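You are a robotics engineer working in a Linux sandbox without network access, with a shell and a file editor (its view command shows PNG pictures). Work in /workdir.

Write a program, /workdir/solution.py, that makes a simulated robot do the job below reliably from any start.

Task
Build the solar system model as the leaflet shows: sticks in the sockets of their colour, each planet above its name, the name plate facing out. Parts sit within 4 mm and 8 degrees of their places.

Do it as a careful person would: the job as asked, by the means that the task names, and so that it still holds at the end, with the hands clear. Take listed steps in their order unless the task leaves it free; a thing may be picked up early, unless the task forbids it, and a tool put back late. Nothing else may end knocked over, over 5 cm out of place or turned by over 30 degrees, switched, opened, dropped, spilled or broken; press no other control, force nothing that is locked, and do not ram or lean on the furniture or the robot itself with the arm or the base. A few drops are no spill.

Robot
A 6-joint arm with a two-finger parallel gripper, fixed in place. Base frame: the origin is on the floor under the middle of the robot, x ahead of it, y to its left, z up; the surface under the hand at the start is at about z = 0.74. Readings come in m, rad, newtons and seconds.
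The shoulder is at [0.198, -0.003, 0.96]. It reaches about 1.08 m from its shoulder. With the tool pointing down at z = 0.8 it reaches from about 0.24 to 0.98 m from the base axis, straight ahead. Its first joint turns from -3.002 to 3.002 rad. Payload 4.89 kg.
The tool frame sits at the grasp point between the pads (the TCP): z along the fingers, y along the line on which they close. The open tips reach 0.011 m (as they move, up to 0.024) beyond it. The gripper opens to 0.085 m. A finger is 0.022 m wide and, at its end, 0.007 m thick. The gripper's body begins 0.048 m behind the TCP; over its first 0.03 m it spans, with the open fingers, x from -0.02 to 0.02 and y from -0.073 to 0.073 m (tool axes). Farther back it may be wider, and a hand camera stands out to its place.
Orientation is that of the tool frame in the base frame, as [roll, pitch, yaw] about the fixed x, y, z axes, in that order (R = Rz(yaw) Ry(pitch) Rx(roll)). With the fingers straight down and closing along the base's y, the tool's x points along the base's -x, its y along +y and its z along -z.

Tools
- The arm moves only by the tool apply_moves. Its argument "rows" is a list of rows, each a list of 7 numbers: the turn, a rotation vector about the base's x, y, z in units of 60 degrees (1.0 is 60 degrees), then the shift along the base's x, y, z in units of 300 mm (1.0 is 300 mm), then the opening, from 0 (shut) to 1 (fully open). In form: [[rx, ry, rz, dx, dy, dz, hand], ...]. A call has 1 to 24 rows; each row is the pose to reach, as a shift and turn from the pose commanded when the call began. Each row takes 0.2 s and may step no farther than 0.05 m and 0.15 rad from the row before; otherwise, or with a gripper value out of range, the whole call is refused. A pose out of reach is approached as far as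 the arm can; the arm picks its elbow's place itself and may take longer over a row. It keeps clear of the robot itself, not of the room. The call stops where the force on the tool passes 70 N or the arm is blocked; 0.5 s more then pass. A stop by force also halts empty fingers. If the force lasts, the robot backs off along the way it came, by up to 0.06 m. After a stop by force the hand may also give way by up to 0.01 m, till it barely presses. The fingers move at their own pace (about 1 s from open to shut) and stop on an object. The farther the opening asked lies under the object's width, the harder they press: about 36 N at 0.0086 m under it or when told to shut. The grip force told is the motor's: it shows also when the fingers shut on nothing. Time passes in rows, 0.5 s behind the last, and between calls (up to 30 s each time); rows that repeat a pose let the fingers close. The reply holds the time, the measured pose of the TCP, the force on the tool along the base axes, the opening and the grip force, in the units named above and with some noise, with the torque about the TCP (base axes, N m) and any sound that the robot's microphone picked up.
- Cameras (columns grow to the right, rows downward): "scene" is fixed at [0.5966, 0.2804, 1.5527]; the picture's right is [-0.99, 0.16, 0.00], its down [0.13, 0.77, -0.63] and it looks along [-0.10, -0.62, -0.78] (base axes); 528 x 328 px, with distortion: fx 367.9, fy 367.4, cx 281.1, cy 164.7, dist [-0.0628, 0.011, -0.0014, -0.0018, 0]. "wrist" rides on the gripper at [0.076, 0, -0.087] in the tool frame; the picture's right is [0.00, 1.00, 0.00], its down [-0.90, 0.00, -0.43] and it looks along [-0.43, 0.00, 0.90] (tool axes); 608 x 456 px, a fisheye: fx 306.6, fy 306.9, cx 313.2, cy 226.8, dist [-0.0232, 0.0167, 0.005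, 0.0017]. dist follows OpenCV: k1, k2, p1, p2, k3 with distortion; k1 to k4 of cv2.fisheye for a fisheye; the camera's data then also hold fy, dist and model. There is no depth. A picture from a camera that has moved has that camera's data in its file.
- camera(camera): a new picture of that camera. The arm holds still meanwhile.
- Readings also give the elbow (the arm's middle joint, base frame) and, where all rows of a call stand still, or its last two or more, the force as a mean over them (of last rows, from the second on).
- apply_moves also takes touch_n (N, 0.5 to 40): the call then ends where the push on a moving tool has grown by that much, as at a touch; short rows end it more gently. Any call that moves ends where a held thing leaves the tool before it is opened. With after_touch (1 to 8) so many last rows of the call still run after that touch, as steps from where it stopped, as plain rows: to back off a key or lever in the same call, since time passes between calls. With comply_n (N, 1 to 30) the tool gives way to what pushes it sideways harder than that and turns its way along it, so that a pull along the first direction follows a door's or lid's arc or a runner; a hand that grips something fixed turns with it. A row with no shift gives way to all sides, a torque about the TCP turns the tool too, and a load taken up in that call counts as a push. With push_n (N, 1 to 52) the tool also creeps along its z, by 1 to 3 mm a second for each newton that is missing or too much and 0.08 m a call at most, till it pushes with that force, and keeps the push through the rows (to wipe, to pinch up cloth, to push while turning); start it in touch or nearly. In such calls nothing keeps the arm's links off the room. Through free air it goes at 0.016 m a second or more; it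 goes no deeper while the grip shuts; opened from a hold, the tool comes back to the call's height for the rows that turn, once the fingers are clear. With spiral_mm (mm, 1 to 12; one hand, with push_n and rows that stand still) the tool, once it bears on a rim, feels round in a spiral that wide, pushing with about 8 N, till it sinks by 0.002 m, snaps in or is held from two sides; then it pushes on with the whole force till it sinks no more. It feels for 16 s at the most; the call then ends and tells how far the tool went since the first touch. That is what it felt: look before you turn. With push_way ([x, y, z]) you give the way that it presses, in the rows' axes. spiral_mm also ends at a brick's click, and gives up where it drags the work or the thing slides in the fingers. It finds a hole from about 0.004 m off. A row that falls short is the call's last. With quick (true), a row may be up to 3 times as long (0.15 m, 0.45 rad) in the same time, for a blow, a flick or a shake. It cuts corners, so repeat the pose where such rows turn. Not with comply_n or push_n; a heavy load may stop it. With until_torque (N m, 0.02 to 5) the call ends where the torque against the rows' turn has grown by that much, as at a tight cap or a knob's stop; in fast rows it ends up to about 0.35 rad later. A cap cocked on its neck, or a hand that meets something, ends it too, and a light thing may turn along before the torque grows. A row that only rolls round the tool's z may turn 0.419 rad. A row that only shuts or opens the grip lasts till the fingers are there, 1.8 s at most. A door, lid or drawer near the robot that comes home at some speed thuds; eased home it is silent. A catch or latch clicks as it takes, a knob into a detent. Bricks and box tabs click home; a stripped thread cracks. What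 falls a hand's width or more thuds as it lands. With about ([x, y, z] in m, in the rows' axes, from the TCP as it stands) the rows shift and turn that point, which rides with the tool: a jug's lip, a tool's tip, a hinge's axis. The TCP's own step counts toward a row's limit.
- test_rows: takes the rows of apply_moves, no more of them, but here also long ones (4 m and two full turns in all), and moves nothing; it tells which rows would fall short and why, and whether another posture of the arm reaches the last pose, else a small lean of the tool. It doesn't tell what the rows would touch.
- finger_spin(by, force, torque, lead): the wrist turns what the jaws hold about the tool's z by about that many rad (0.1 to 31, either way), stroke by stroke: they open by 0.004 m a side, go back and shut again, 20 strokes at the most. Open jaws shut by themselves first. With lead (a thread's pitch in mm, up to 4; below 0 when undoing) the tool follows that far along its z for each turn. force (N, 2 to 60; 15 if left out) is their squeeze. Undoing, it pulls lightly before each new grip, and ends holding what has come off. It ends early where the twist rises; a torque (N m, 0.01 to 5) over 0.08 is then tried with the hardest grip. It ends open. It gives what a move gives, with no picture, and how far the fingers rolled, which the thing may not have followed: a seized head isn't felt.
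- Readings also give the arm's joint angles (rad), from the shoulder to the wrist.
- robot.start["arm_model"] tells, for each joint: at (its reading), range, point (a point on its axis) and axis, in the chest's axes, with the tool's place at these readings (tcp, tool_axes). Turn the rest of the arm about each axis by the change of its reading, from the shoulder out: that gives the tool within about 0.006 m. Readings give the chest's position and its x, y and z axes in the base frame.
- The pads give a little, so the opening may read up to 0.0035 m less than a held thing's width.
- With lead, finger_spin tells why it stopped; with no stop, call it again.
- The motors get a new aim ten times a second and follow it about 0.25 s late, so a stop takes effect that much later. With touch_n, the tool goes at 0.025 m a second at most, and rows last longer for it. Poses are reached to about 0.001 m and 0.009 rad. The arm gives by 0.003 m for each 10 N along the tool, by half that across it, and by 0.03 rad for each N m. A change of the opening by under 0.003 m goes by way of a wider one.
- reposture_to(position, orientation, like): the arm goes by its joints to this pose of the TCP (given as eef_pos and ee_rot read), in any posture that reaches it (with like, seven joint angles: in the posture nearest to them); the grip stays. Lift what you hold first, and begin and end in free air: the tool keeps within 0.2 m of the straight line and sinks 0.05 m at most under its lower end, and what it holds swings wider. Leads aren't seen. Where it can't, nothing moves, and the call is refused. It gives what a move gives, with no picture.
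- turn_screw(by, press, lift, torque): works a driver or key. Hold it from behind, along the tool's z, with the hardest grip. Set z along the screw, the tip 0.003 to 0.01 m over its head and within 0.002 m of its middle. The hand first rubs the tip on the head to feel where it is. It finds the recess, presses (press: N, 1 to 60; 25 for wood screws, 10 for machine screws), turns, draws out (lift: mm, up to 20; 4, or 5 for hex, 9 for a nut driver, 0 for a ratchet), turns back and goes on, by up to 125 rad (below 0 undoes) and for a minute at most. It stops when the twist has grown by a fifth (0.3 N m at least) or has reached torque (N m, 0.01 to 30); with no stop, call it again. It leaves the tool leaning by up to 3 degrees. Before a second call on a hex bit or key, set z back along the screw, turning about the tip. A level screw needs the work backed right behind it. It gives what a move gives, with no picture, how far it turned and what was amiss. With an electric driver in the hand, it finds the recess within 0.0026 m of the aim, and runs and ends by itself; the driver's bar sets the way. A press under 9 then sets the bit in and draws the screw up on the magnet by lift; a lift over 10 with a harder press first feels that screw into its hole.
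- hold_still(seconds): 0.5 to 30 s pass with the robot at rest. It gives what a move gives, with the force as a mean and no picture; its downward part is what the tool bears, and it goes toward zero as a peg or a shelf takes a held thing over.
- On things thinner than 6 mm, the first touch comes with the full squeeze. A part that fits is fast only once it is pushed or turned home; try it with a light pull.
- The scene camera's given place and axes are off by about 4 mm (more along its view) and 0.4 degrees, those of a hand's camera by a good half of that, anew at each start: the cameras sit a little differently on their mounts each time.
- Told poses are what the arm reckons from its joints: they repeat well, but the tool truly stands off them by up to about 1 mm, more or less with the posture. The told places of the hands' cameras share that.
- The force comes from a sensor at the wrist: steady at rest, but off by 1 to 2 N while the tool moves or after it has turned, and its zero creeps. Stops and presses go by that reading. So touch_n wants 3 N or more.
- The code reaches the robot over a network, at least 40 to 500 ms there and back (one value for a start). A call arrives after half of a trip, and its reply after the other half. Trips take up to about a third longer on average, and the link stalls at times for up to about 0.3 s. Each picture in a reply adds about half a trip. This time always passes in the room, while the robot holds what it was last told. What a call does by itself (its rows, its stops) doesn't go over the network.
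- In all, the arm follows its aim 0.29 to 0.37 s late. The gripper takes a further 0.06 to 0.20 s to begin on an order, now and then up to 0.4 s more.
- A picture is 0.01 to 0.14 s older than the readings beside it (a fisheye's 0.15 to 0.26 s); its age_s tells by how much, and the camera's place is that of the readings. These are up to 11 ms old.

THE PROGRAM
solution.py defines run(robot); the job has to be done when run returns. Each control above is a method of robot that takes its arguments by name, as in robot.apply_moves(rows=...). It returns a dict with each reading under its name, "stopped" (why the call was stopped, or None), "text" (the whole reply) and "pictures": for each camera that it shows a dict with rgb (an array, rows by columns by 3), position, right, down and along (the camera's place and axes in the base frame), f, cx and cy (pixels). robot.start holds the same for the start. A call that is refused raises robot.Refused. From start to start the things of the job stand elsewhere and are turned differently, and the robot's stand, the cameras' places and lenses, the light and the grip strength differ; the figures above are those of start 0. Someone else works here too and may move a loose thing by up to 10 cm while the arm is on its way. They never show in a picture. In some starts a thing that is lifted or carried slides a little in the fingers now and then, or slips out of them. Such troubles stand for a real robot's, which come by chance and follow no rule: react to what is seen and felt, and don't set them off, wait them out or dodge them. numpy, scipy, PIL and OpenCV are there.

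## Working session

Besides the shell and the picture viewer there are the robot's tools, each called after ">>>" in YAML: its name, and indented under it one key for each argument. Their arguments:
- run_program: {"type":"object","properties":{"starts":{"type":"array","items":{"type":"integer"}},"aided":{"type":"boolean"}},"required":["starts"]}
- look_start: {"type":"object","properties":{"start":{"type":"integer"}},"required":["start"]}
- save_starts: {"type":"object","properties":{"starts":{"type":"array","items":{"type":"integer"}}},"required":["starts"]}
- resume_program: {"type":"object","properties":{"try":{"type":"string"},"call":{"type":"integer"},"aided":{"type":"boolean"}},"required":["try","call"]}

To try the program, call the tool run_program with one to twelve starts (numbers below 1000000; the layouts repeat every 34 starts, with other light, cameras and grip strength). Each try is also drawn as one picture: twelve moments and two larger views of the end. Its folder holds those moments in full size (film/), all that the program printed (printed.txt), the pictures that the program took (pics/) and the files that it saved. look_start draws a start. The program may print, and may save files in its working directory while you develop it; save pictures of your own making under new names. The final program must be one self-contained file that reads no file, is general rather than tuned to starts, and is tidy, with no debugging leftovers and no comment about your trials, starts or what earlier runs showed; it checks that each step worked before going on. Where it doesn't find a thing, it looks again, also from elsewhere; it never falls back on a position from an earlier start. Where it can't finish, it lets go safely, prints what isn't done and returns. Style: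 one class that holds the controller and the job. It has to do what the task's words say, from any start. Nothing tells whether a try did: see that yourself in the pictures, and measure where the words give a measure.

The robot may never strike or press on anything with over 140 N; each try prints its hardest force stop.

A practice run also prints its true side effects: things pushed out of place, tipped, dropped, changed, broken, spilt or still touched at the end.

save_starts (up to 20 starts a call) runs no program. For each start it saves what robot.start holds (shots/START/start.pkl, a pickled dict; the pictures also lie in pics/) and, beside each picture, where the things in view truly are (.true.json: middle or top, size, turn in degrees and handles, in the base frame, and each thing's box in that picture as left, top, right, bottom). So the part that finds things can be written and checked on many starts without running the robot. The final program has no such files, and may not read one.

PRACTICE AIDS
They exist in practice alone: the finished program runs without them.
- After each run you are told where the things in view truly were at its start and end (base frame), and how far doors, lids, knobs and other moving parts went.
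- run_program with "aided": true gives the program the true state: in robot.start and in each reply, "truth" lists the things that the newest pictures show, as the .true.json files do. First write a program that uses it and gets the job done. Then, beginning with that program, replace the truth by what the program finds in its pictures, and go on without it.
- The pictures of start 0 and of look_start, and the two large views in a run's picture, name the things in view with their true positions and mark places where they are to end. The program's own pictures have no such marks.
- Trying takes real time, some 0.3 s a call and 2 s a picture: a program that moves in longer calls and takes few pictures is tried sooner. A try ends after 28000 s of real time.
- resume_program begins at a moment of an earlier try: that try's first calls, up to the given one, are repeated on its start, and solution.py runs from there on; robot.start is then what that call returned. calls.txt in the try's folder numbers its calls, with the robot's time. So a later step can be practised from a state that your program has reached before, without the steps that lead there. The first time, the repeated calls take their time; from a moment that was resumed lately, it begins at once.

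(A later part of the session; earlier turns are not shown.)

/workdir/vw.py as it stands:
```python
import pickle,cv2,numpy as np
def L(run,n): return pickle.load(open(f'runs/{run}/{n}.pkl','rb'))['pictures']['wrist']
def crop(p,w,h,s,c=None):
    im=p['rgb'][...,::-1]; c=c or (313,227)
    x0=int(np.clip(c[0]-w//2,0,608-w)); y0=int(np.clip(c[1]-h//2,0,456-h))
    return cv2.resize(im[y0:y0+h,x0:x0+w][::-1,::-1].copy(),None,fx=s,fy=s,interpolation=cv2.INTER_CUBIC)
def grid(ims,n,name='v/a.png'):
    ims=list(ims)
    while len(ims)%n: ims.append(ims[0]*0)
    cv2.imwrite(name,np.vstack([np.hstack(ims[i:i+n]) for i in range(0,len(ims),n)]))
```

View /workdir/v/a.png

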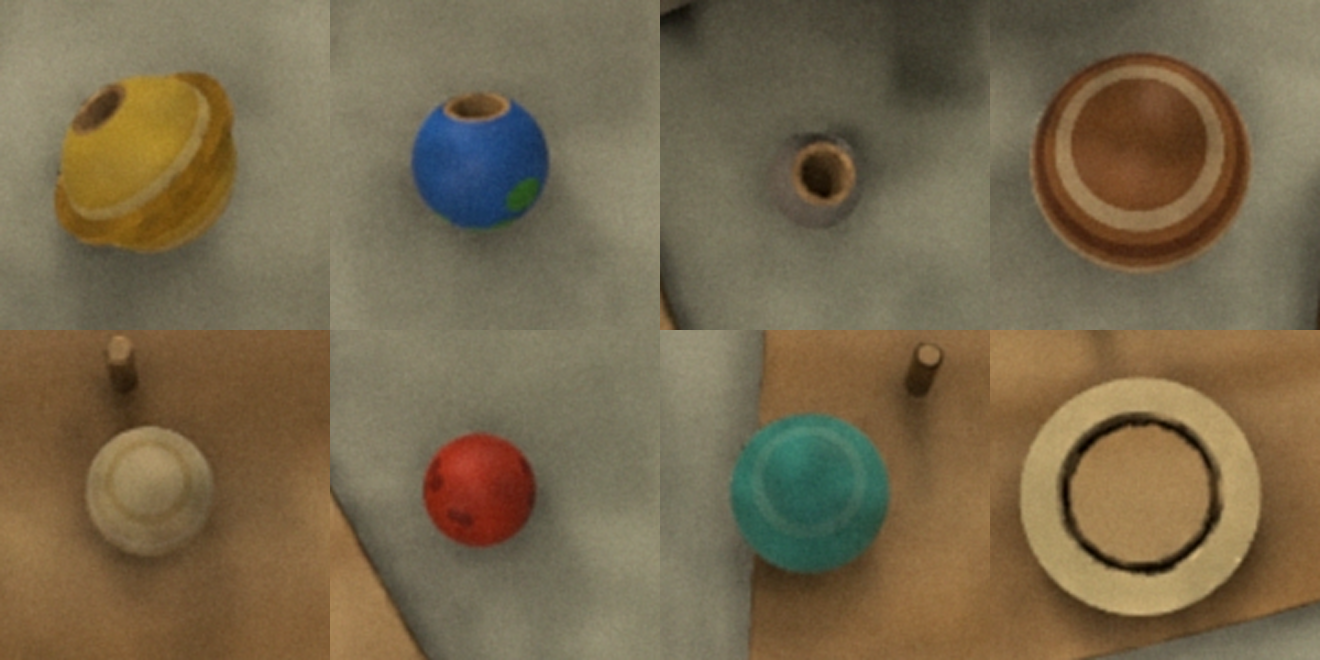

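View /workdir/v/b.png

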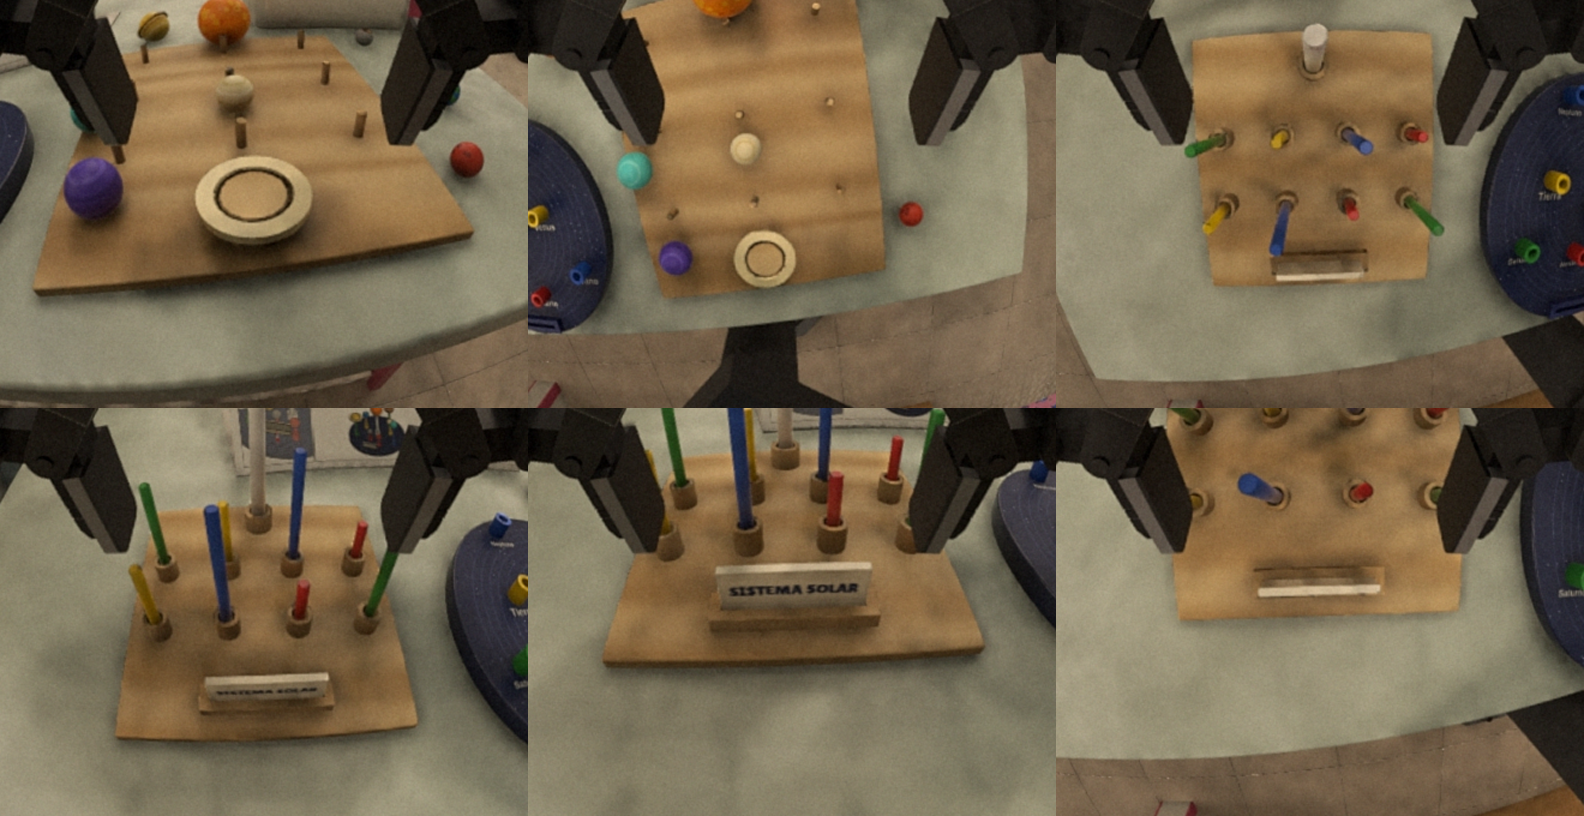

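View /workdir/runs/005_start24/film.png

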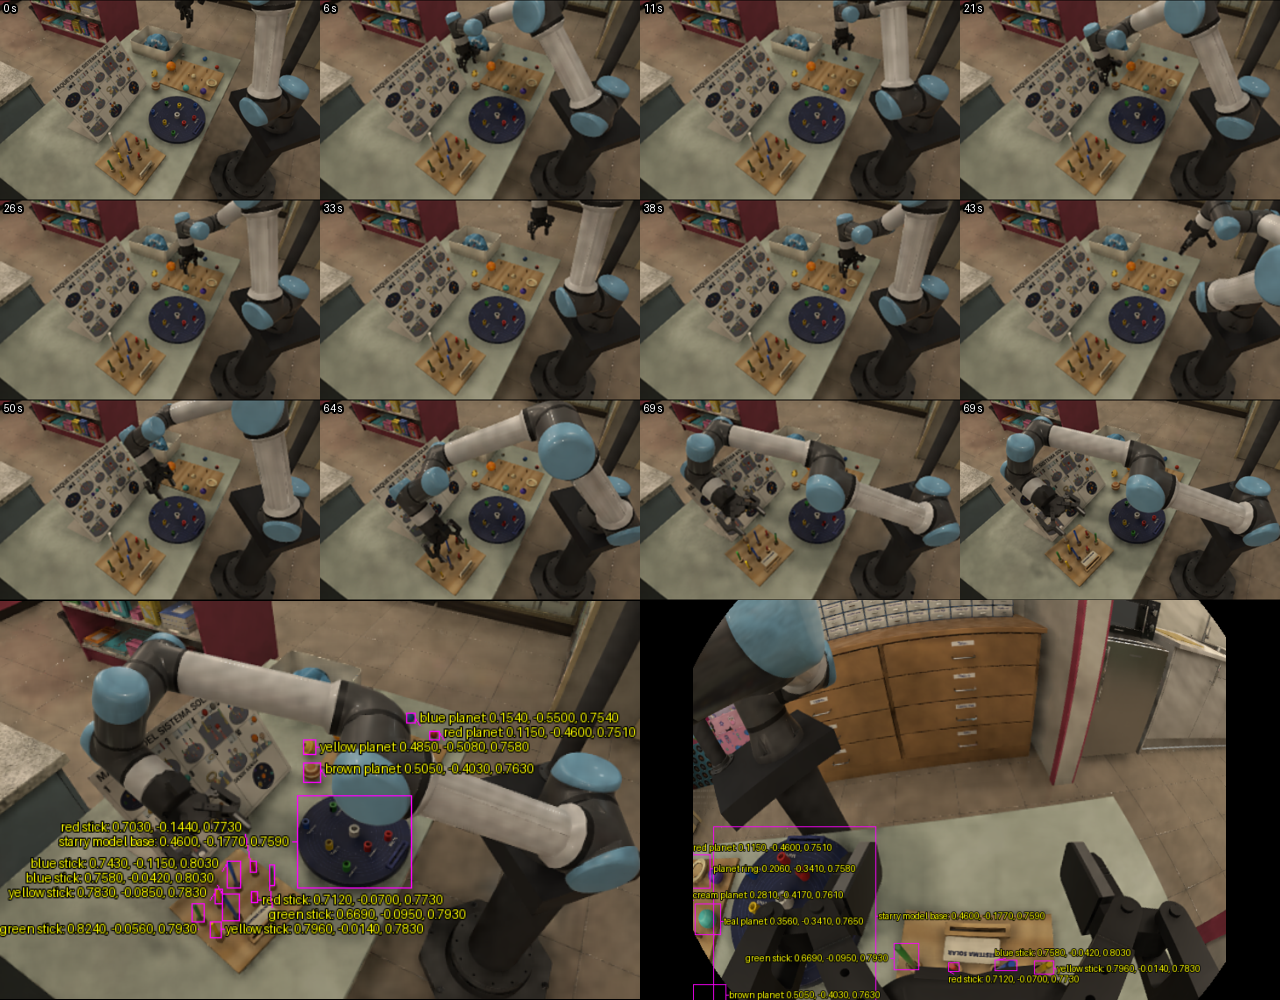

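```bash
cd /workdir; python3 -c "
import pickle,numpy as np
for n in ['pl_yellow','pl_blue','pl_grey','pl_brown','pl_cream','pl_red','pl_teal','ring0','ring1','board','base','sticks0','sticks1','plate0','plate1','plate2']:
    r=pickle.load(open(f'runs/005_start24/{n}.pkl','rb')); p=r['pictures']['wrist']
    print(n,p['position'],p['along'],[t['centre'] for t in r['truth'] if t['name']=='blue stick'][:1],len(r['truth']),set(t['name'] for t in r['truth'])-{'starry model base','red stick','grey planet','yellow stick','cream planet','blue planet','red planet','green stick','brown planet','planet ring','yellow planet','blue stick','teal planet'})
"; cat runs/005_start24/calls.txt | head -32 | tr '\n' ';'
```

```text
pl_yellow [ 0.4664 -0.488   0.9049] [ 0.1212 -0.133  -0.9837] [[0.711, 0.008, 0.803]] 16 set()
pl_blue [ 0.1462 -0.5239  0.9014] [ 0.0474 -0.1765 -0.9831] [[0.711, 0.008, 0.803]] 16 set()
pl_grey [ 0.2525 -0.6091  0.9044] [ 0.1121 -0.1725 -0.9786] [[0.711, 0.008, 0.803]] 16 set()
pl_brown [ 0.4832 -0.386   0.91  ] [ 0.1443 -0.1127 -0.9831] [[0.711, 0.008, 0.803]] 16 set()
pl_cream [ 0.2655 -0.3947  0.9084] [ 0.1012 -0.1492 -0.9836] [[0.711, 0.008, 0.803]] 16 set()
pl_red [ 0.108  -0.4335  0.8985] [ 0.0433 -0.1735 -0.9839] [[0.711, 0.008, 0.803]] 16 set()
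pl_teal [ 0.3359 -0.3222  0.9123] [ 0.1316 -0.1246 -0.9834] [[0.711, 0.008, 0.803]] 16 set()
ring0 [ 0.1895 -0.3155  0.9249] [ 0.0949 -0.1542 -0.9835] [[0.711, 0.008, 0.803]] 16 set()
ring1 [ 0.1235 -0.2319  0.8908] [ 0.4161 -0.5675 -0.7104] [[0.711, 0.008, 0.803]] 16 set()
board [ 0.2806 -0.465   1.0865] [-0.1746  0.1951 -0.9651] [[0.711, 0.008, 0.803]] 16 set()
base [ 0.4951 -0.2182  1.0181] [-0.1746  0.194  -0.9653] [[0.711, 0.008, 0.803]] 16 set()
sticks0 [ 0.7437 -0.0644  1.0493] [-0.175   0.1941 -0.9652] [[0.711, 0.008, 0.803]] 16 set()
sticks1 [0.608  0.1087 0.9732] [ 0.3391 -0.4621 -0.8195] [[0.711, 0.008, 0.803]] 16 set()
plate0 [0.5879 0.1343 0.895 ] [ 0.3815 -0.5143 -0.768 ] [[0.711, 0.008, 0.803]] 16 set()
plate1 [0.6884 0.0049 0.9891] [-0.1734  0.1972 -0.9649] [[0.711, 0.008, 0.803]] 16 set()
plate2 [ 0.762  -0.0811  0.9563] [-0.4266  0.5083 -0.7481] [[0.753, -0.043, 0.844]] 16 set()
1 1.2 s apply_moves;2 2.8 s apply_moves;3 5.6 s apply_moves;4 5.9 s camera;5 7.8 s apply_moves;6 11.0 s apply_moves;7 11.3 s camera;8 13.3 s apply_moves;9 15.8 s apply_moves;10 16.1 s camera;11 18.0 s apply_moves;12 21.2 s apply_moves;13 21.6 s camera;14 23.5 s apply_moves;15 26.0 s apply_moves;16 26.3 s camera;17 28.3 s apply_moves;18 30.7 s apply_moves;19 31.0 s camera;20 33.0 s apply_moves;21 35.7 s apply_moves;22 36.1 s camera;23 38.3 s apply_moves;24 38.6 s camera;25 41.0 s apply_moves;26 41.3 s camera;27 43.5 s apply_moves;28 46.5 s apply_moves;29 46.8 s camera;30 49.9 s apply_moves;31 50.1 s camera;32 53.2 s apply_moves;
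```

```bash
cd /workdir; cat > devlib.py <<'EOF'
import numpy as np, cv2, pickle, os
from scipy.spatial.transform import Rotation as Rot
CAM_P=np.array([0.076,0,-0.087]); CAM_ALONG=np.array([-0.43,0,0.903]); Z=np.array([0,0,1.])
def rz(a): return Rot.from_euler('z',a).as_matrix()
def down(az,pitch=0.0):
    f=np.array([np.cos(az),np.sin(az),0]); d=np.array([0,0,-1.0])
    z=d*np.cos(pitch)+f*np.sin(pitch); x=-f*np.cos(pitch)+d*np.sin(pitch)
    return np.column_stack([x,np.cross(z,x),z])
class Dev:
    def __init__(s,robot):
        s.r=robot; s.last=robot.start; s.g=min(1,s.last['finger_gap']/0.085); s.n=0; s.log={}
    @property
    def p(s): return np.array(s.last['eef_pos'])
    @property
    def R(s): return Rot.from_euler('xyz',s.last['ee_rot']).as_matrix()
    def go(s,p=None,R=None,g=None,step=0.04,astep=0.12,hold=0,**kw):
        p0,R0=s.p,s.R
        p=p0 if p is None else np.array(p,float); R=R0 if R is None else R
        if g is not None: s.g=g
        rv=Rot.from_matrix(R@R0.T).as_rotvec(); d=p-p0
        n=int(max(1,np.ceil(np.linalg.norm(d)/step),np.ceil(np.linalg.norm(rv)/astep)))
        ts=list(np.arange(1,n+1)/n)+[1.0]*hold; t0=0
        while ts:
            ch,ts=ts[:24],ts[24:]
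            rows=[list(map(float,np.r_[rv*(t-t0)/np.radians(60),d*(t-t0)/0.3,s.g])) for t in ch]
            s.last=s.r.apply_moves(rows=rows,**kw); t0=ch[-1]
            if s.last['stopped']:
                print('STOP',s.last['stopped']); return False
        e=np.linalg.norm(s.p-p); ea=Rot.from_matrix(R@s.R.T).magnitude()
        if (e>0.003 or ea>0.02) and not kw: print('SHORT',round(e,4),round(ea,3),s.extra())
        return True
    def rel(s,d,g=None,n=1,hold=0,**kw):
        if g is not None: s.g=g
        rows=[list(map(float,np.r_[0,0,0,np.array(d)*t/0.3,s.g])) for t in list(np.arange(1,n+1)/n)+[1.0]*hold]
        s.last=s.r.apply_moves(rows=rows,**kw)
        return s.last
    def extra(s):
        known=('clock','eef_pos','ee_rot','wrist_force','moment','finger_gap','gripper_force','joint angles','elbow','joints allow','chest')
        return [l for l in s.last['text'].split('\n') if not l.startswith(known)]
    def show(s,tag=''):
        L=s.last; print(tag,L['clock'],L['eef_pos'],'F',L['wrist_force'],'M',L['moment'],'gap',L['finger_gap'],L['gripper_force'],s.extra())
    def look(s,target,az,pitch,dist,name=None):
        R=down(az,pitch); cam=np.array(target)-dist*R@CAM_ALONG
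        s.go(cam-R@CAM_P,R,hold=2)
        return s.pic(name)
    def pic(s,name=None,cam='wrist'):
        r=s.r.camera(camera=cam); s.n+=1
        r=dict(r); r['reading']={k:v for k,v in s.last.items() if k not in('pictures','text')}
        if name: pickle.dump(r,open(name+'.pkl','wb'))
        return r
EOF
cat > solution.py <<'EOF'
import sys,os; sys.path.insert(0,'/workdir')
from devlib import *
def run(robot):
    d=Dev(robot); rad=np.radians
    B=np.array([0.521,-0.292,0.77]); ex=np.array([-.7071,-.7071,0]); ey=np.array([.7071,-.7071,0])
    az=rad(-45)
    d.go(d.p+[0,0,0.08])
    # overview
    for i,c in enumerate([B+0.35*ex,B,B-0.3*ex]):
        d.look(c+0.1*ey,az,rad(-10),0.48,f'over{i}')
    # base from several yaws, tool upright
    for i,a in enumerate([-45,15,75,15,-45,-105,-165,-215]):
        R=down(rad(a)); f=-R[:,0]
        if i==3: d.go(B+0.2*Z,R,hold=2); d.pic('base3'); continue
        d.go(B+0.09*Z+0.02*f+(0.04*Z if i==4 else 0),R,hold=2); d.pic(f'base{i}')
    d.go(B+0.15*Z,down(rad(-130))); 
    d.look(B,az,rad(-25),0.2,'base8'); d.look(B,az,rad(15),0.22,'base9'); d.look(B-0.1*ey,az,rad(0),0.17,'base10')
    d.go(d.p+0.1*Z)
    # stick board
    S=np.array([0.687,-0.095,0.77]); d.go([S[0],S[1],1.0],down(az))
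    for i,(a,pt,di) in enumerate([(-45,-25,0.3),(-45,15,0.3),(45,0,0.3),(-45,0,0.3),(-135,0,0.3),(-190,0,0.3)]):
        d.look(S,rad(a),rad(pt),di,f'stick{i}')
    d.go([S[0],S[1],1.0],down(rad(-110)))
    d.go(np.r_[(S-0.15*ey)[:2],1.0],down(az))
    d.look(S-0.09*ey,az,rad(5),0.17,'plate0')
    d.go(d.p+0.15*Z)
    # fingers over the plain table
    d.go(np.r_[(S-0.27*ex-0.0*ey)[:2],1.0],down(az)); d.go(np.r_[d.p[:2],0.83],down(az),hold=1)
    for i,g in enumerate([1,0.8,0.6,0.4,0.2,0]):
        d.rel([0,0,0],g=g,hold=2); d.show('g'); d.pic(f'fing{i}')
    d.go(d.p+0.2*Z,g=1)
    # hand before the scene camera
    c=robot.start['pictures']['scene']; P=c['position']+0.5*c['along']
    for i,(a,g) in enumerate([(0,1),(-100,1),(-100,0.3)]):
        d.go(P-0.12*Z,down(rad(a-9)),g=g,hold=3); d.pic(f'hand{i}','scene')
    d.go(g=1)
    # planet board
    P=np.array([0.29,-0.49,0.75]); d.go(np.r_[B[:2],1.05],down(az)); d.go(np.r_[P[:2],1.0],down(az))
    for i,(a,pt,di) in enumerate([(-45,-25,0.3),(-45,0,0.28),(25,0,0.25),(-45,0,0.2),(-135,0,0.25),(-215,0,0.25)]):
        d.look(P,rad(a),rad(pt),di,f'plan{i}')
    d.go(d.p+0.1*Z,down(rad(-130)))
    for i,(u,v) in enumerate([(0.12,-0.05),(0.05,0.2),(0.2,0.15)]):
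        d.go(np.r_[(P+u*ex+v*ey)[:2],1.05],down(rad(-80)),hold=2); d.pic(f'bin{i}')
EOF
```

```text
(no output)
```

>>> run_program:
  starts: [0]

```text
start 0: the program ran to its end; ended at 152 s after 92 calls; force stops 0; side effects: none; picture: runs/006_start0/film.png
truly, at the start (base frame, m): starry model base middle [0.521, -0.292, 0.759], turned -135.0 degrees; red stick middle [0.648, -0.093, 0.773], turned -135.0 degrees; grey planet middle [0.435, -0.45, 0.75], turned 75.0 degrees; yellow stick middle [0.723, -0.097, 0.783], turned -135.0 degrees; cream planet middle [0.38, -0.492, 0.761], turned 137.0 degrees; yellow stick middle [0.719, -0.023, 0.783], turned -135.0 degrees; blue planet middle [0.402, -0.129, 0.754], turned 167.0 degrees; red stick middle [0.651, -0.167, 0.773], turned -135.0 degrees; red planet middle [0.293, -0.535, 0.759], turned 148.0 degrees; green stick middle [0.758, -0.062, 0.793], turned -135.0 degrees; brown planet middle [0.348, -0.605, 0.771], turned -74.0 degrees; planet ring middle [0.206, -0.412, 0.758], turned -135.0 degrees; green stick middle [0.613, -0.128, 0.793], turned -135.0 degrees; yellow planet middle [0.236, -0.345, 0.766], turned -144.0 degrees; blue stick middle [0.684, -0.058, 0.803], turned -135.0 degrees; teal planet middle [0.493, -0.647, 0.757], turned -60.0 degrees
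truly, at the end (base frame, m): starry model base middle [0.521, -0.292, 0.759], turned -135.0 degrees; red stick middle [0.648, -0.093, 0.773], turned -135.0 degrees; grey planet middle [0.435, -0.45, 0.75], turned 75.0 degrees; yellow stick middle [0.723, -0.097, 0.783], turned -135.0 degrees; cream planet middle [0.38, -0.492, 0.761], turned 137.0 degrees; yellow stick middle [0.719, -0.023, 0.783], turned -135.0 degrees; blue planet middle [0.402, -0.129, 0.754], turned 167.0 degrees; red stick middle [0.651, -0.167, 0.773], turned -135.0 degrees; red planet middle [0.293, -0.535, 0.759], turned 148.0 degrees; green stick middle [0.758, -0.062, 0.793], turned -135.0 degrees; brown planet middle [0.348, -0.605, 0.771], turned -74.0 degrees; planet ring middle [0.206, -0.412, 0.758], turned -135.0 degrees; green stick middle [0.613, -0.128, 0.793], turned -135.0 degrees; yellow planet middle [0.236, -0.345, 0.766], turned -144.0 degrees; blue stick middle [0.684, -0.058, 0.803], turned -135.0 degrees; teal planet middle [0.493, -0.647, 0.757], turned -60.0 degrees
g 90.5 [0.8782, 0.096, 0.8302] F [0.6, 0.8, 0.2] M [-0.1, 0.14, -0.03] gap 0.0851 0.0 ['mean force: [0.49, 1.33, 0.49]']
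g 92.6 [0.8782, 0.0961, 0.8301] F [0.6, 1.2, -0.1] M [-0.15, 0.12, -0.05] gap 0.0684 0.1 ['mean force: [0.49, 1.23, 0.22]']
g 94.6 [0.8782, 0.0961, 0.8302] F [0.3, 1.6, 0.1] M [-0.22, 0.08, -0.04] gap 0.0511 0.1 ['mean force: [0.39, 1.28, 0.12]']
g 96.7 [0.8782, 0.0961, 0.8301] F [0.4, 1.4, 0.3] M [-0.18, 0.1, -0.05] gap 0.0344 0.1 ['mean force: [0.36, 1.23, 0.45]']
g 98.8 [0.8782, 0.0961, 0.8302] F [0.6, 1.2, 0.2] M [-0.17, 0.14, -0.04] gap 0.017 0.0 ['mean force: [0.41, 1.36, 0.04]']
g 100.9 [0.8782, 0.096, 0.8302] F [0.3, 1.5, -0.1] M [-0.19, 0.1, -0.04] gap 0.0 26.7 ['mean force: [0.35, 1.32, 0.11]']
```

```bash
cd /workdir; python3 -c "
from vw import *
r='006_start0'
S=lambda n: pickle.load(open(f'runs/{r}/{n}.pkl','rb'))['pictures']['scene']['rgb'][...,::-1]
a=[cv2.resize(np.clip(255*(S(f'hand{i}')[:,120:450]/255.)**0.6,0,255).astype('uint8'),None,fx=1.6,fy=1.6,interpolation=cv2.INTER_CUBIC) for i in range(3)]
b=[cv2.resize(L(r,n)['rgb'][...,::-1],(528,396)) for n in ['over1','fing0','fing4','bin1','plan0','plate0']]
cv2.imwrite('v/a.png',np.vstack([np.hstack(a),np.hstack(b[:3]),np.hstack(b[3:])]))
"
```

```text
(no output)
```

View /workdir/v/a.png

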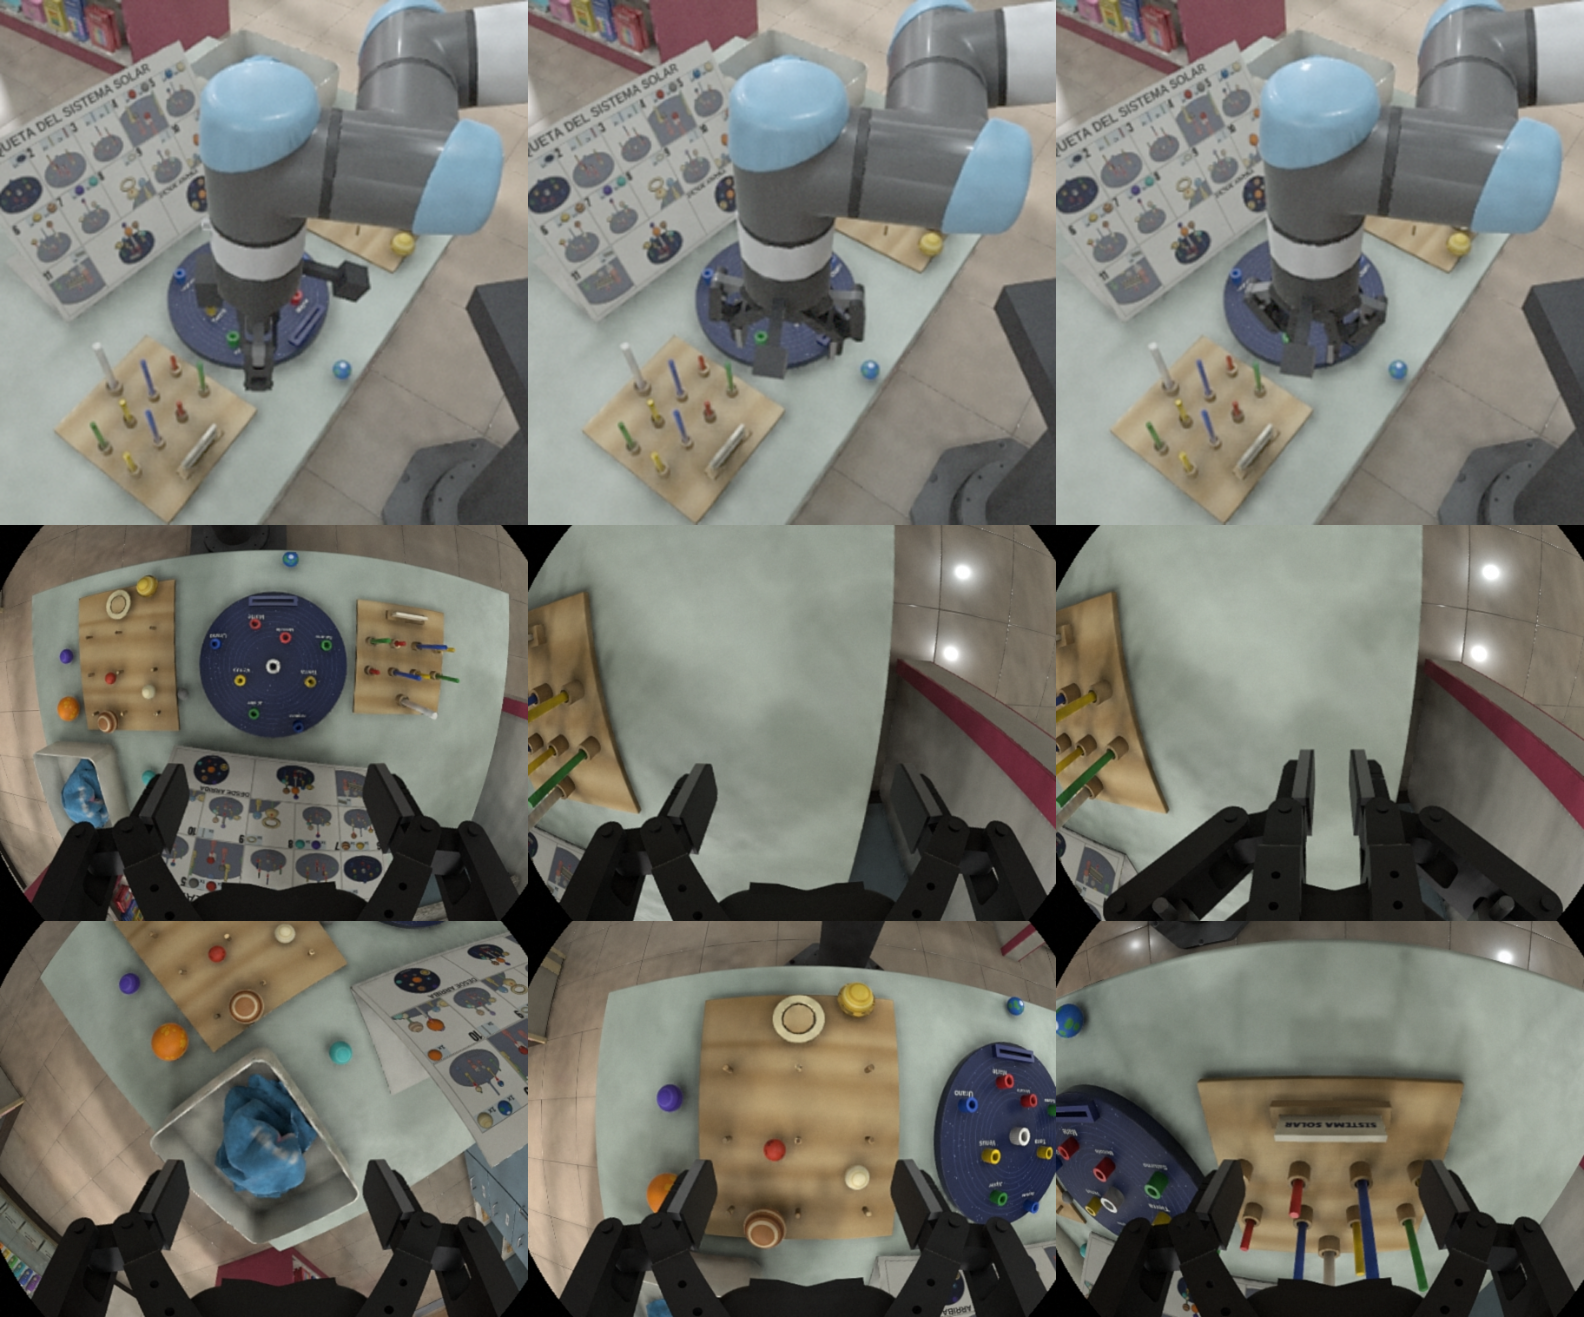

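```bash
cd /workdir; cat >> vw.py <<'EOF'
def proj(p,P):
    P=np.asarray(P,float); M=np.array([p['right'],p['down'],p['along']]); q=(P-p['position'])@M.T
    k=p['dist']; r=np.hypot(q[...,0],q[...,1])+1e-12
    if p['model']=='fisheye':
        t=np.arctan2(r,q[...,2]); s=t*(1+k[0]*t**2+k[1]*t**4+k[2]*t**6+k[3]*t**8)/r
        x,y=q[...,0]*s,q[...,1]*s
    else:
        a,b=q[...,0]/q[...,2],q[...,1]/q[...,2]; r2=a*a+b*b; s=1+k[0]*r2+k[1]*r2**2+k[4]*r2**3
        x=a*s+2*k[2]*a*b+k[3]*(r2+2*a*a); y=b*s+k[2]*(r2+2*b*b)+2*k[3]*a*b
    return np.stack([p['f']*x+p['cx'],p['fy']*y+p['cy']],-1)
def start(s): return pickle.load(open(f'shots/{s}/start.pkl','rb'))
EOF
python3 -c "
from vw import *
from scipy.spatial.transform import Rotation as Rot
ims=[]
for s in [4,10,12,25,31,21]:
    d=start(s); p=d['pictures']['scene']; R=Rot.from_euler('xyz',d['ee_rot']).as_matrix(); t=np.array(d['eef_pos'])
    x,z=np.meshgrid(np.arange(-0.12,0.14,0.0005),np.arange(-0.2,0.04,0.0005))
    uv=proj(p,t+x[...,None]*R[:,0]+z[...,None]*R[:,2]).astype('f4')
    im=cv2.remap(p['rgb'][...,::-1],uv[...,0],uv[...,1],cv2.INTER_CUBIC); im=(255*(im/255.)**0.5).astype('uint8')
    for k in range(0,520,40):
        im[::4,k]=(0,255,255) if k!=240 else (0,0,255)
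    for k in range(0,480,40): im[k,::4]=(0,255,255) if k!=400 else (0,0,255)
    ims.append(im); print(s,(p['position']-t)@R)
grid(ims,3)
"
```

```text
4 [-0.37915914  0.60609742 -0.37444086]
10 [-0.35144231  0.5771948  -0.50134216]
12 [-0.37687488  0.60963299 -0.44921603]
25 [-0.11642195  0.68917678 -0.35638717]
31 [ 0.04416783  0.72902742 -0.48839701]
21 [-0.15630219  0.49670687 -0.62500573]
```

View /workdir/v/a.png

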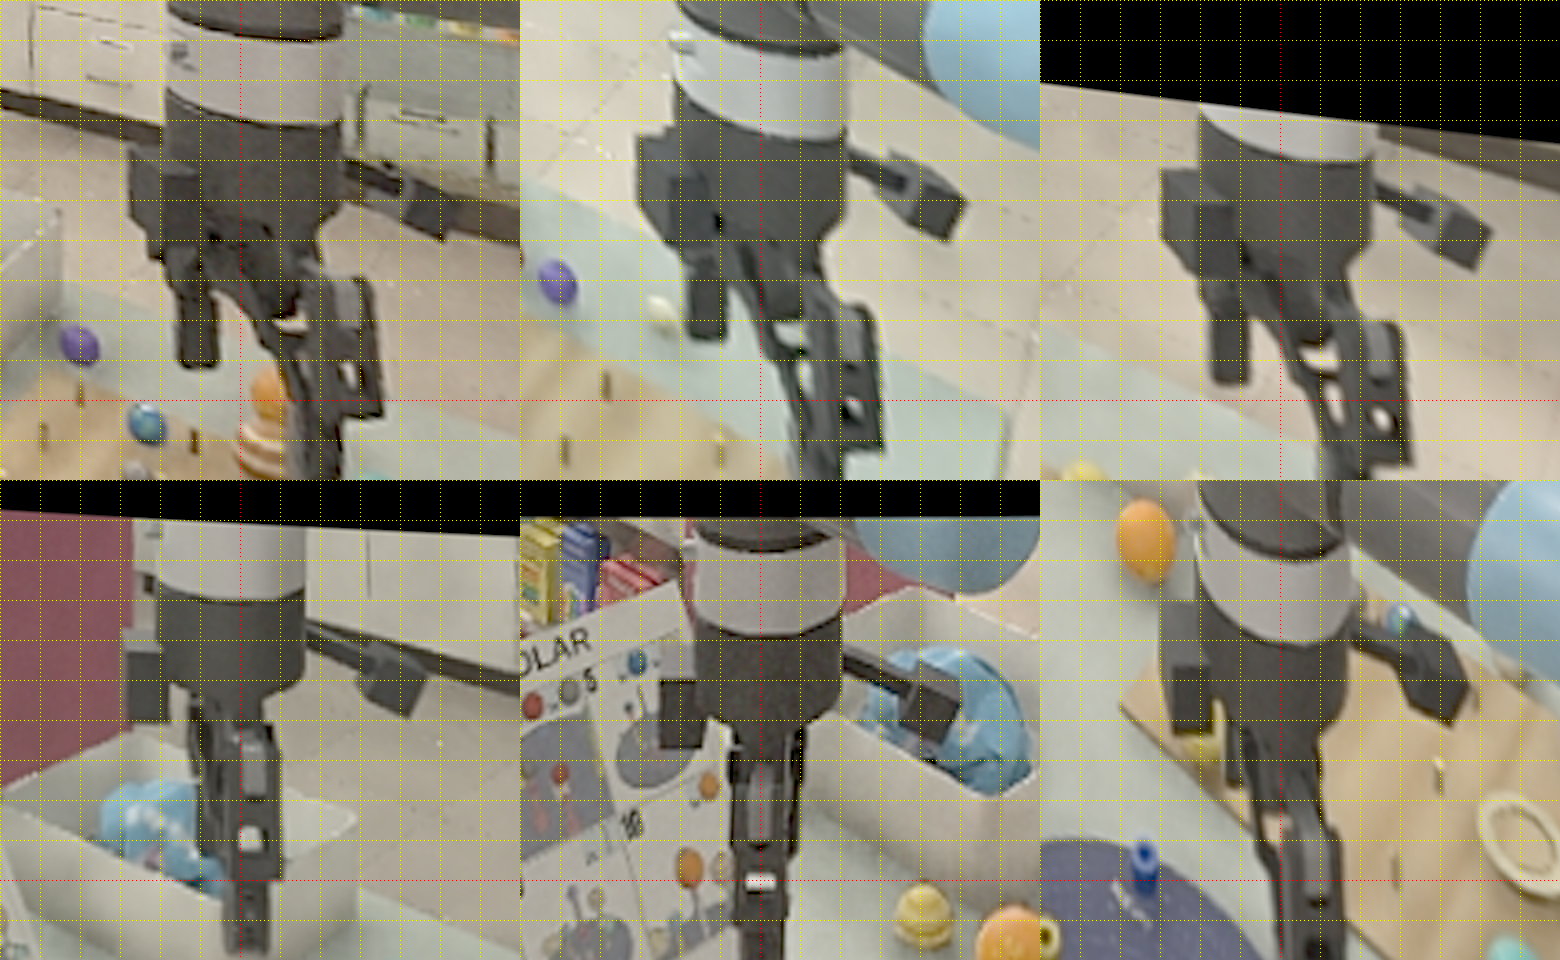

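```bash
cd /workdir; cat >> vw.py <<'EOF'
def rz(a): c,s=np.cos(a),np.sin(a); return np.array([[c,-s,0],[s,c,0],[0,0,1.]])
def ortho(p,c,yaw,z,w,h,res,gridmm=0):
    x,y=np.meshgrid(np.arange(-w/2,w/2,res),np.arange(h/2,-h/2,-res)); R=rz(yaw)
    P=np.array([c[0],c[1],z])+x[...,None]*R[:,0]+y[...,None]*R[:,1]
    uv=proj(p,P).astype('f4'); im=cv2.remap(p['rgb'][...,::-1].copy(),uv[...,0],uv[...,1],cv2.INTER_CUBIC)
    if gridmm:
        for k in np.arange(-1,1,gridmm):
            i=int(round((k+w/2)/res)); j=int(round((h/2-k)/res)); col=(0,0,255) if abs(k)<1e-6 else (0,255,255)
            if 0<=i<im.shape[1]: im[::5,i]=col
            if 0<=j<im.shape[0]: im[j,::5]=col
    return im
EOF
python3 -c "
from vw import *
r='006_start0'; a=np.radians(-135)
grid([ortho(L(r,'base8'),[0.521,-0.292],a,0.776,0.3,0.3,0.0004,0.02),ortho(L(r,'stick0'),[0.687,-0.095],a,0.748,0.3,0.3,0.0004,0.02)],2)
grid([ortho(L(r,'plan0'),[0.29,-0.49],a,0.748,0.36,0.36,0.0005,0.02),ortho(L(r,'bin1'),[0.40,-0.80],a,0.83,0.36,0.36,0.0005,0.02)],2,'v/b.png')
"
```

```text
(no output)
```

View /workdir/v/a.png

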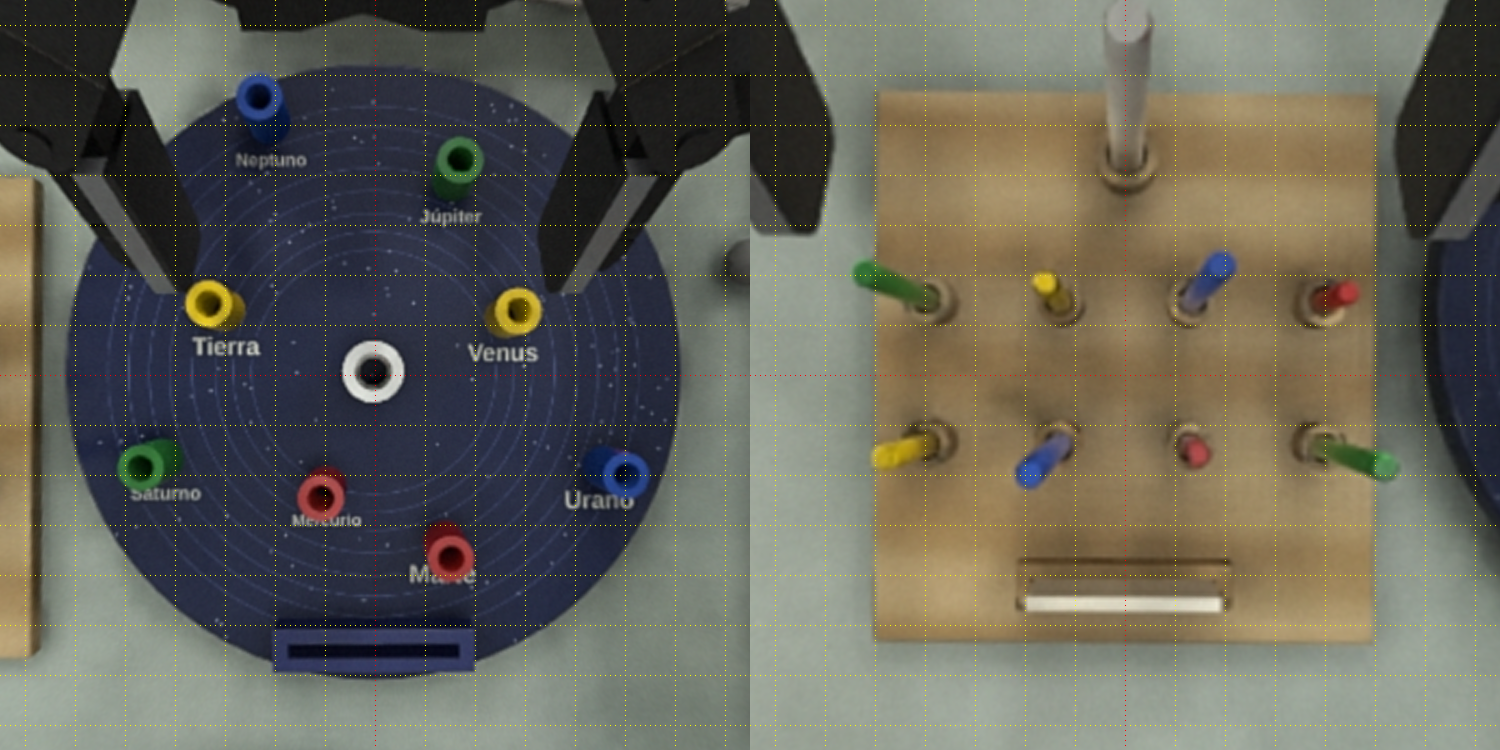

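View /workdir/v/b.png

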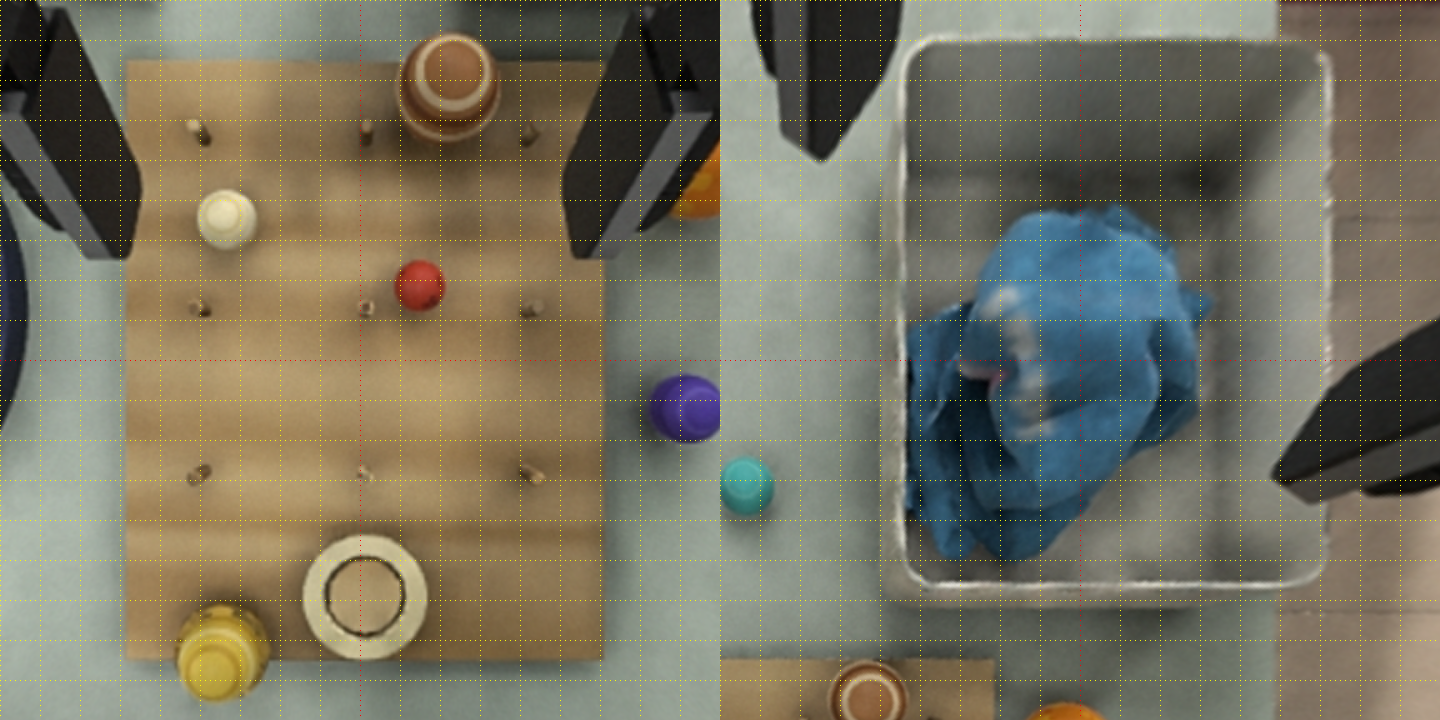

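```bash
cd /workdir; cat > geo.py <<'EOF'
from vw import *
from scipy.spatial.transform import Rotation as Rot
Z=np.array([0,0,1.])
def unit(v): return v/(np.linalg.norm(v,axis=-1,keepdims=True)+1e-12)
def load(run,n):
    r=pickle.load(open(f'runs/{run}/{n}.pkl','rb')); p=dict(r['pictures']['wrist']); rd=r['reading']
    p['R']=Rot.from_euler('xyz',rd['ee_rot']).as_matrix(); p['t']=np.array(rd['eef_pos']); p['gap']=rd['finger_gap']
    p['img']=cv2.GaussianBlur(p['rgb'].astype('f4'),(0,0),0.6); return p
def adj(p,c):
    q=dict(p); dR=Rot.from_rotvec(p['R']@c[3:6]).as_matrix()
    q['position']=p['position']+p['R']@c[:3]
    for k in('right','down','along'): q[k]=dR@p[k]
    return q
def circle(c,ax,r,n,a0=0,a1=2*np.pi,u=None):
    ax=unit(np.array(ax,float))
    if u is None: u=np.cross(ax,[0.3,0.9,0.1])
    u=unit(u-ax*(u@ax)); v=np.cross(ax,u); a=(a0+(a1-a0)*(np.arange(n)+.5)/n)[:,None]
    return np.hstack([c+r*(np.cos(a)*u+np.sin(a)*v),-np.sin(a)*u+np.cos(a)*v])
def line(a,b,n,m=0.12):
    a=np.array(a,float);b=np.array(b,float); t=np.linspace(m,1-m,n)[:,None]
    return np.hstack([a+t*(b-a),np.tile(unit(b-a),(n,1))])
def poly(C,n): return np.vstack([line(C[i],C[(i+1)%len(C)],n) for i in range(len(C))])
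def ball(c,r,eye,n=40):
    d=np.linalg.norm(eye-c); ax=(eye-c)/d
    return circle(c+ax*r*r/d,ax,r*np.sqrt(1-r*r/d/d),n)
def edges(p,C,reach):
    uv=proj(p,C[:,:3]); t=unit(proj(p,C[:,:3]+1e-4*C[:,3:])-uv); n=np.c_[-t[:,1],t[:,0]]
    s=np.arange(-reach-1,reach+1.01,0.5); xy=(uv[:,None]+s[None,:,None]*n[:,None]).astype('f4')
    pr=cv2.remap(p['img'],xy[...,0],xy[...,1],cv2.INTER_CUBIC)
    g=np.linalg.norm(pr[:,2:]-pr[:,:-2],axis=-1); s=s[1:-1]
    k=1+np.argmax((g*np.exp(-0.5*(s/reach)**2))[:,1:-1],1); i=np.arange(len(k))
    a,b,c=g[i,k-1],g[i,k],g[i,k+1]; off=s[k]+0.25*np.clip((a-c)/np.minimum(a-2*b+c,-1e-6),-1,1)
    ok=(b>=a)&(b>=c)&(b>5)&(uv[:,0]>8)&(uv[:,0]<600)&(uv[:,1]>8)&(uv[:,1]<448)
    return uv+off[:,None]*n,n,ok
def fit(fn,x0,sig,reaches=(6,4,3,2,2,1.5,1.5),verbose=True):
    x=np.array(x0,float); sig=np.array(sig,float)
    for reach in reaches:
        S=fn(x); E=[edges(p,C,reach) for p,C in S]
        res=lambda y: np.concatenate([((proj(p,C[:,:3])-e[0])*e[1]).sum(1) for (p,C),e in zip(fn(y),E)])
        ok=np.concatenate([e[2] for e in E]); r0=res(x)
        J=np.column_stack([(res(x+np.eye(len(x))[k]*sig[k]*1e-3)-r0)*1e3 for k in range(len(x))]); dx=np.zeros(len(x))
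        for it in range(6):
            r=r0+J@dx; w=ok/(1+(r/(0.2*reach))**2)/0.25
            H=J.T@(J*w[:,None])+np.eye(len(x)); dx=-np.linalg.solve(H,J.T@(w*r0)+(x-x0)/sig)
        x=x+dx*sig
    r=r0+J@dx
    if verbose: print('ok',ok.mean().round(2),'med',np.median(abs(r[ok])).round(3),'inl',(ok&(abs(r)<0.6)).mean().round(2))
    return x
def draw(p,C,s=2):
    im=cv2.resize(p['rgb'][...,::-1],None,fx=s,fy=s,interpolation=cv2.INTER_CUBIC)
    for u in proj(p,C[:,:3]): cv2.circle(im,tuple(np.round((u+.5)*s-.5).astype(int)),1,(255,0,255),-1)
    return im
def tip(g): return 0.011+np.sqrt(0.0575**2-(g/2-0.0057)**2)-0.044
def fingers(p,hw=0.011,th=0.007,dz=0,dg=0):
    y=p['gap']/2+dg; z=tip(p['gap'])+dz; out=[]
    for s in(1,-1):
        P=np.array([[hw,y+th,z-0.014],[hw,y+th,z],[hw,y,z],[-hw,y,z],[-hw,y,z-0.02]])*[1,s,1]
        P=p['t']+P@p['R'].T
        out+=[line(P[i],P[i+1],8,0.2) for i in range(4)]
    return np.vstack(out)
EOF
cat > t1.py <<'EOF'
from geo import *
np.set_printoptions(precision=2,suppress=True,linewidth=150)
r='006_start0'; V=[load(r,f'base{i}') for i in range(11)]
ang=np.radians([247.5,22.5,157.5,292.5,67.5,202.5,337.5,112.5]); rad=np.array([54.5,62.8,71.4,80.9,91.7,100.8,108.9,118.7])/1e3
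def model(x,p):
    c=np.r_[x[6:8],0]; R=rz(x[8]); zt,ri,ro,rd,zd,zw,riw,row=x[9:17]; out=[circle(c+zd*Z,Z,rd,90)]
    for k in range(8):
        q=c+R@np.r_[x[17+2*k:19+2*k],zt]; u=q-p['position']
        out+=[circle(q,Z,ri,12),circle(q,Z,ro,10,-1.4,1.4,u)]
    out+=[circle(c+zw*Z,Z,riw,12),circle(c+zw*Z,Z,row,10,-1.4,1.4,c+zw*Z-p['position'])]
    sy,sz,sl,sw=x[33:37]
    out.append(poly([c+R@[a*sl,sy+b*sw,sz] for a,b in[(-1,-1),(1,-1),(1,1),(-1,1)]],8))
    return np.vstack(out)
def fn(x): return [(q,model(x,q)) for q in (adj(p,x) for p in V)]
x0=np.r_[np.zeros(6),0.522,-0.2915,np.radians(-135),0.776,0.0047,0.009,0.135,0.756,0.778,0.0068,0.012,np.c_[rad*np.cos(ang),rad*np.sin(ang)].ravel(),-0.114,0.77,0.034,0.003]
sig=np.r_[[0.003]*3,[0.004]*3,0.003,0.003,0.01,[0.002]*8,[0.001]*16,[0.003]*4]
x=fit(fn,x0,sig,(6,5,4,3,3,2,2,1.5,1.5))
print('cam',x[:3]*1e3,np.degrees(x[3:6]),'base',x[6:8]*1e3,np.degrees(x[8])); print('zt,ri,ro,rd,zd,zw,riw,row',x[9:17]*1e3)
s=x[17:33].reshape(8,2); print(np.hypot(*s.T)*1e3,np.degrees(np.arctan2(s[:,1],s[:,0]))%360, x[33:]*1e3)
np.save('cal0.npy',x)
F=[load(r,f'fing{i}') for i in range(5)]
y=fit(lambda y:[(adj(p,x),fingers(p,*y)) for p in F],[0.011,0.007,0,0],[0.002]*4); print('fingers',y*1e3)
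for p in F:
    c=fit(lambda c:[(adj(p,np.r_[c,x[3:6]]),fingers(p,*y))],x[:3],[0.003]*3); print(p['gap'],c*1e3)
grid([draw(*fn(x)[0],1.3),draw(adj(F[1],x),fingers(F[1],*y),1.3)],2)
EOF
python3 t1.py
```

```text
ok 0.69 med 0.139 inl 0.66
cam [ 0.41 -1.46  1.04] [ 0.14 -0.05  0.02] base [ 520.83 -293.56] -134.92171186491782
zt,ri,ro,rd,zd,zw,riw,row [778.1    5.1    9.02 134.87 756.54 778.25   7.    12.04]
[ 54.13  62.06  70.26  80.08  90.15  99.24 108.13 117.12] [247.46  22.57 157.63 292.5   67.59 202.55 337.51 112.62] [-116.07  767.75   35.48    2.8 ]
ok 0.49 med 0.211 inl 0.42
fingers [ 9.63  7.58 -1.34 -0.13]
ok 0.62 med 0.099 inl 0.59
0.0851 [ 0.91 -1.16  0.2 ]
ok 0.72 med 0.306 inl 0.61
0.0684 [ 1.03 -1.06  0.13]
ok 0.95 med 0.093 inl 0.95
0.0511 [ 0.66 -1.12  0.78]
ok 0.8 med 0.108 inl 0.78
0.0344 [ 1.06 -1.02  0.04]
ok 0.69 med 0.074 inl 0.61
0.017 [ 1.32 -1.34 -0.7 ]
```

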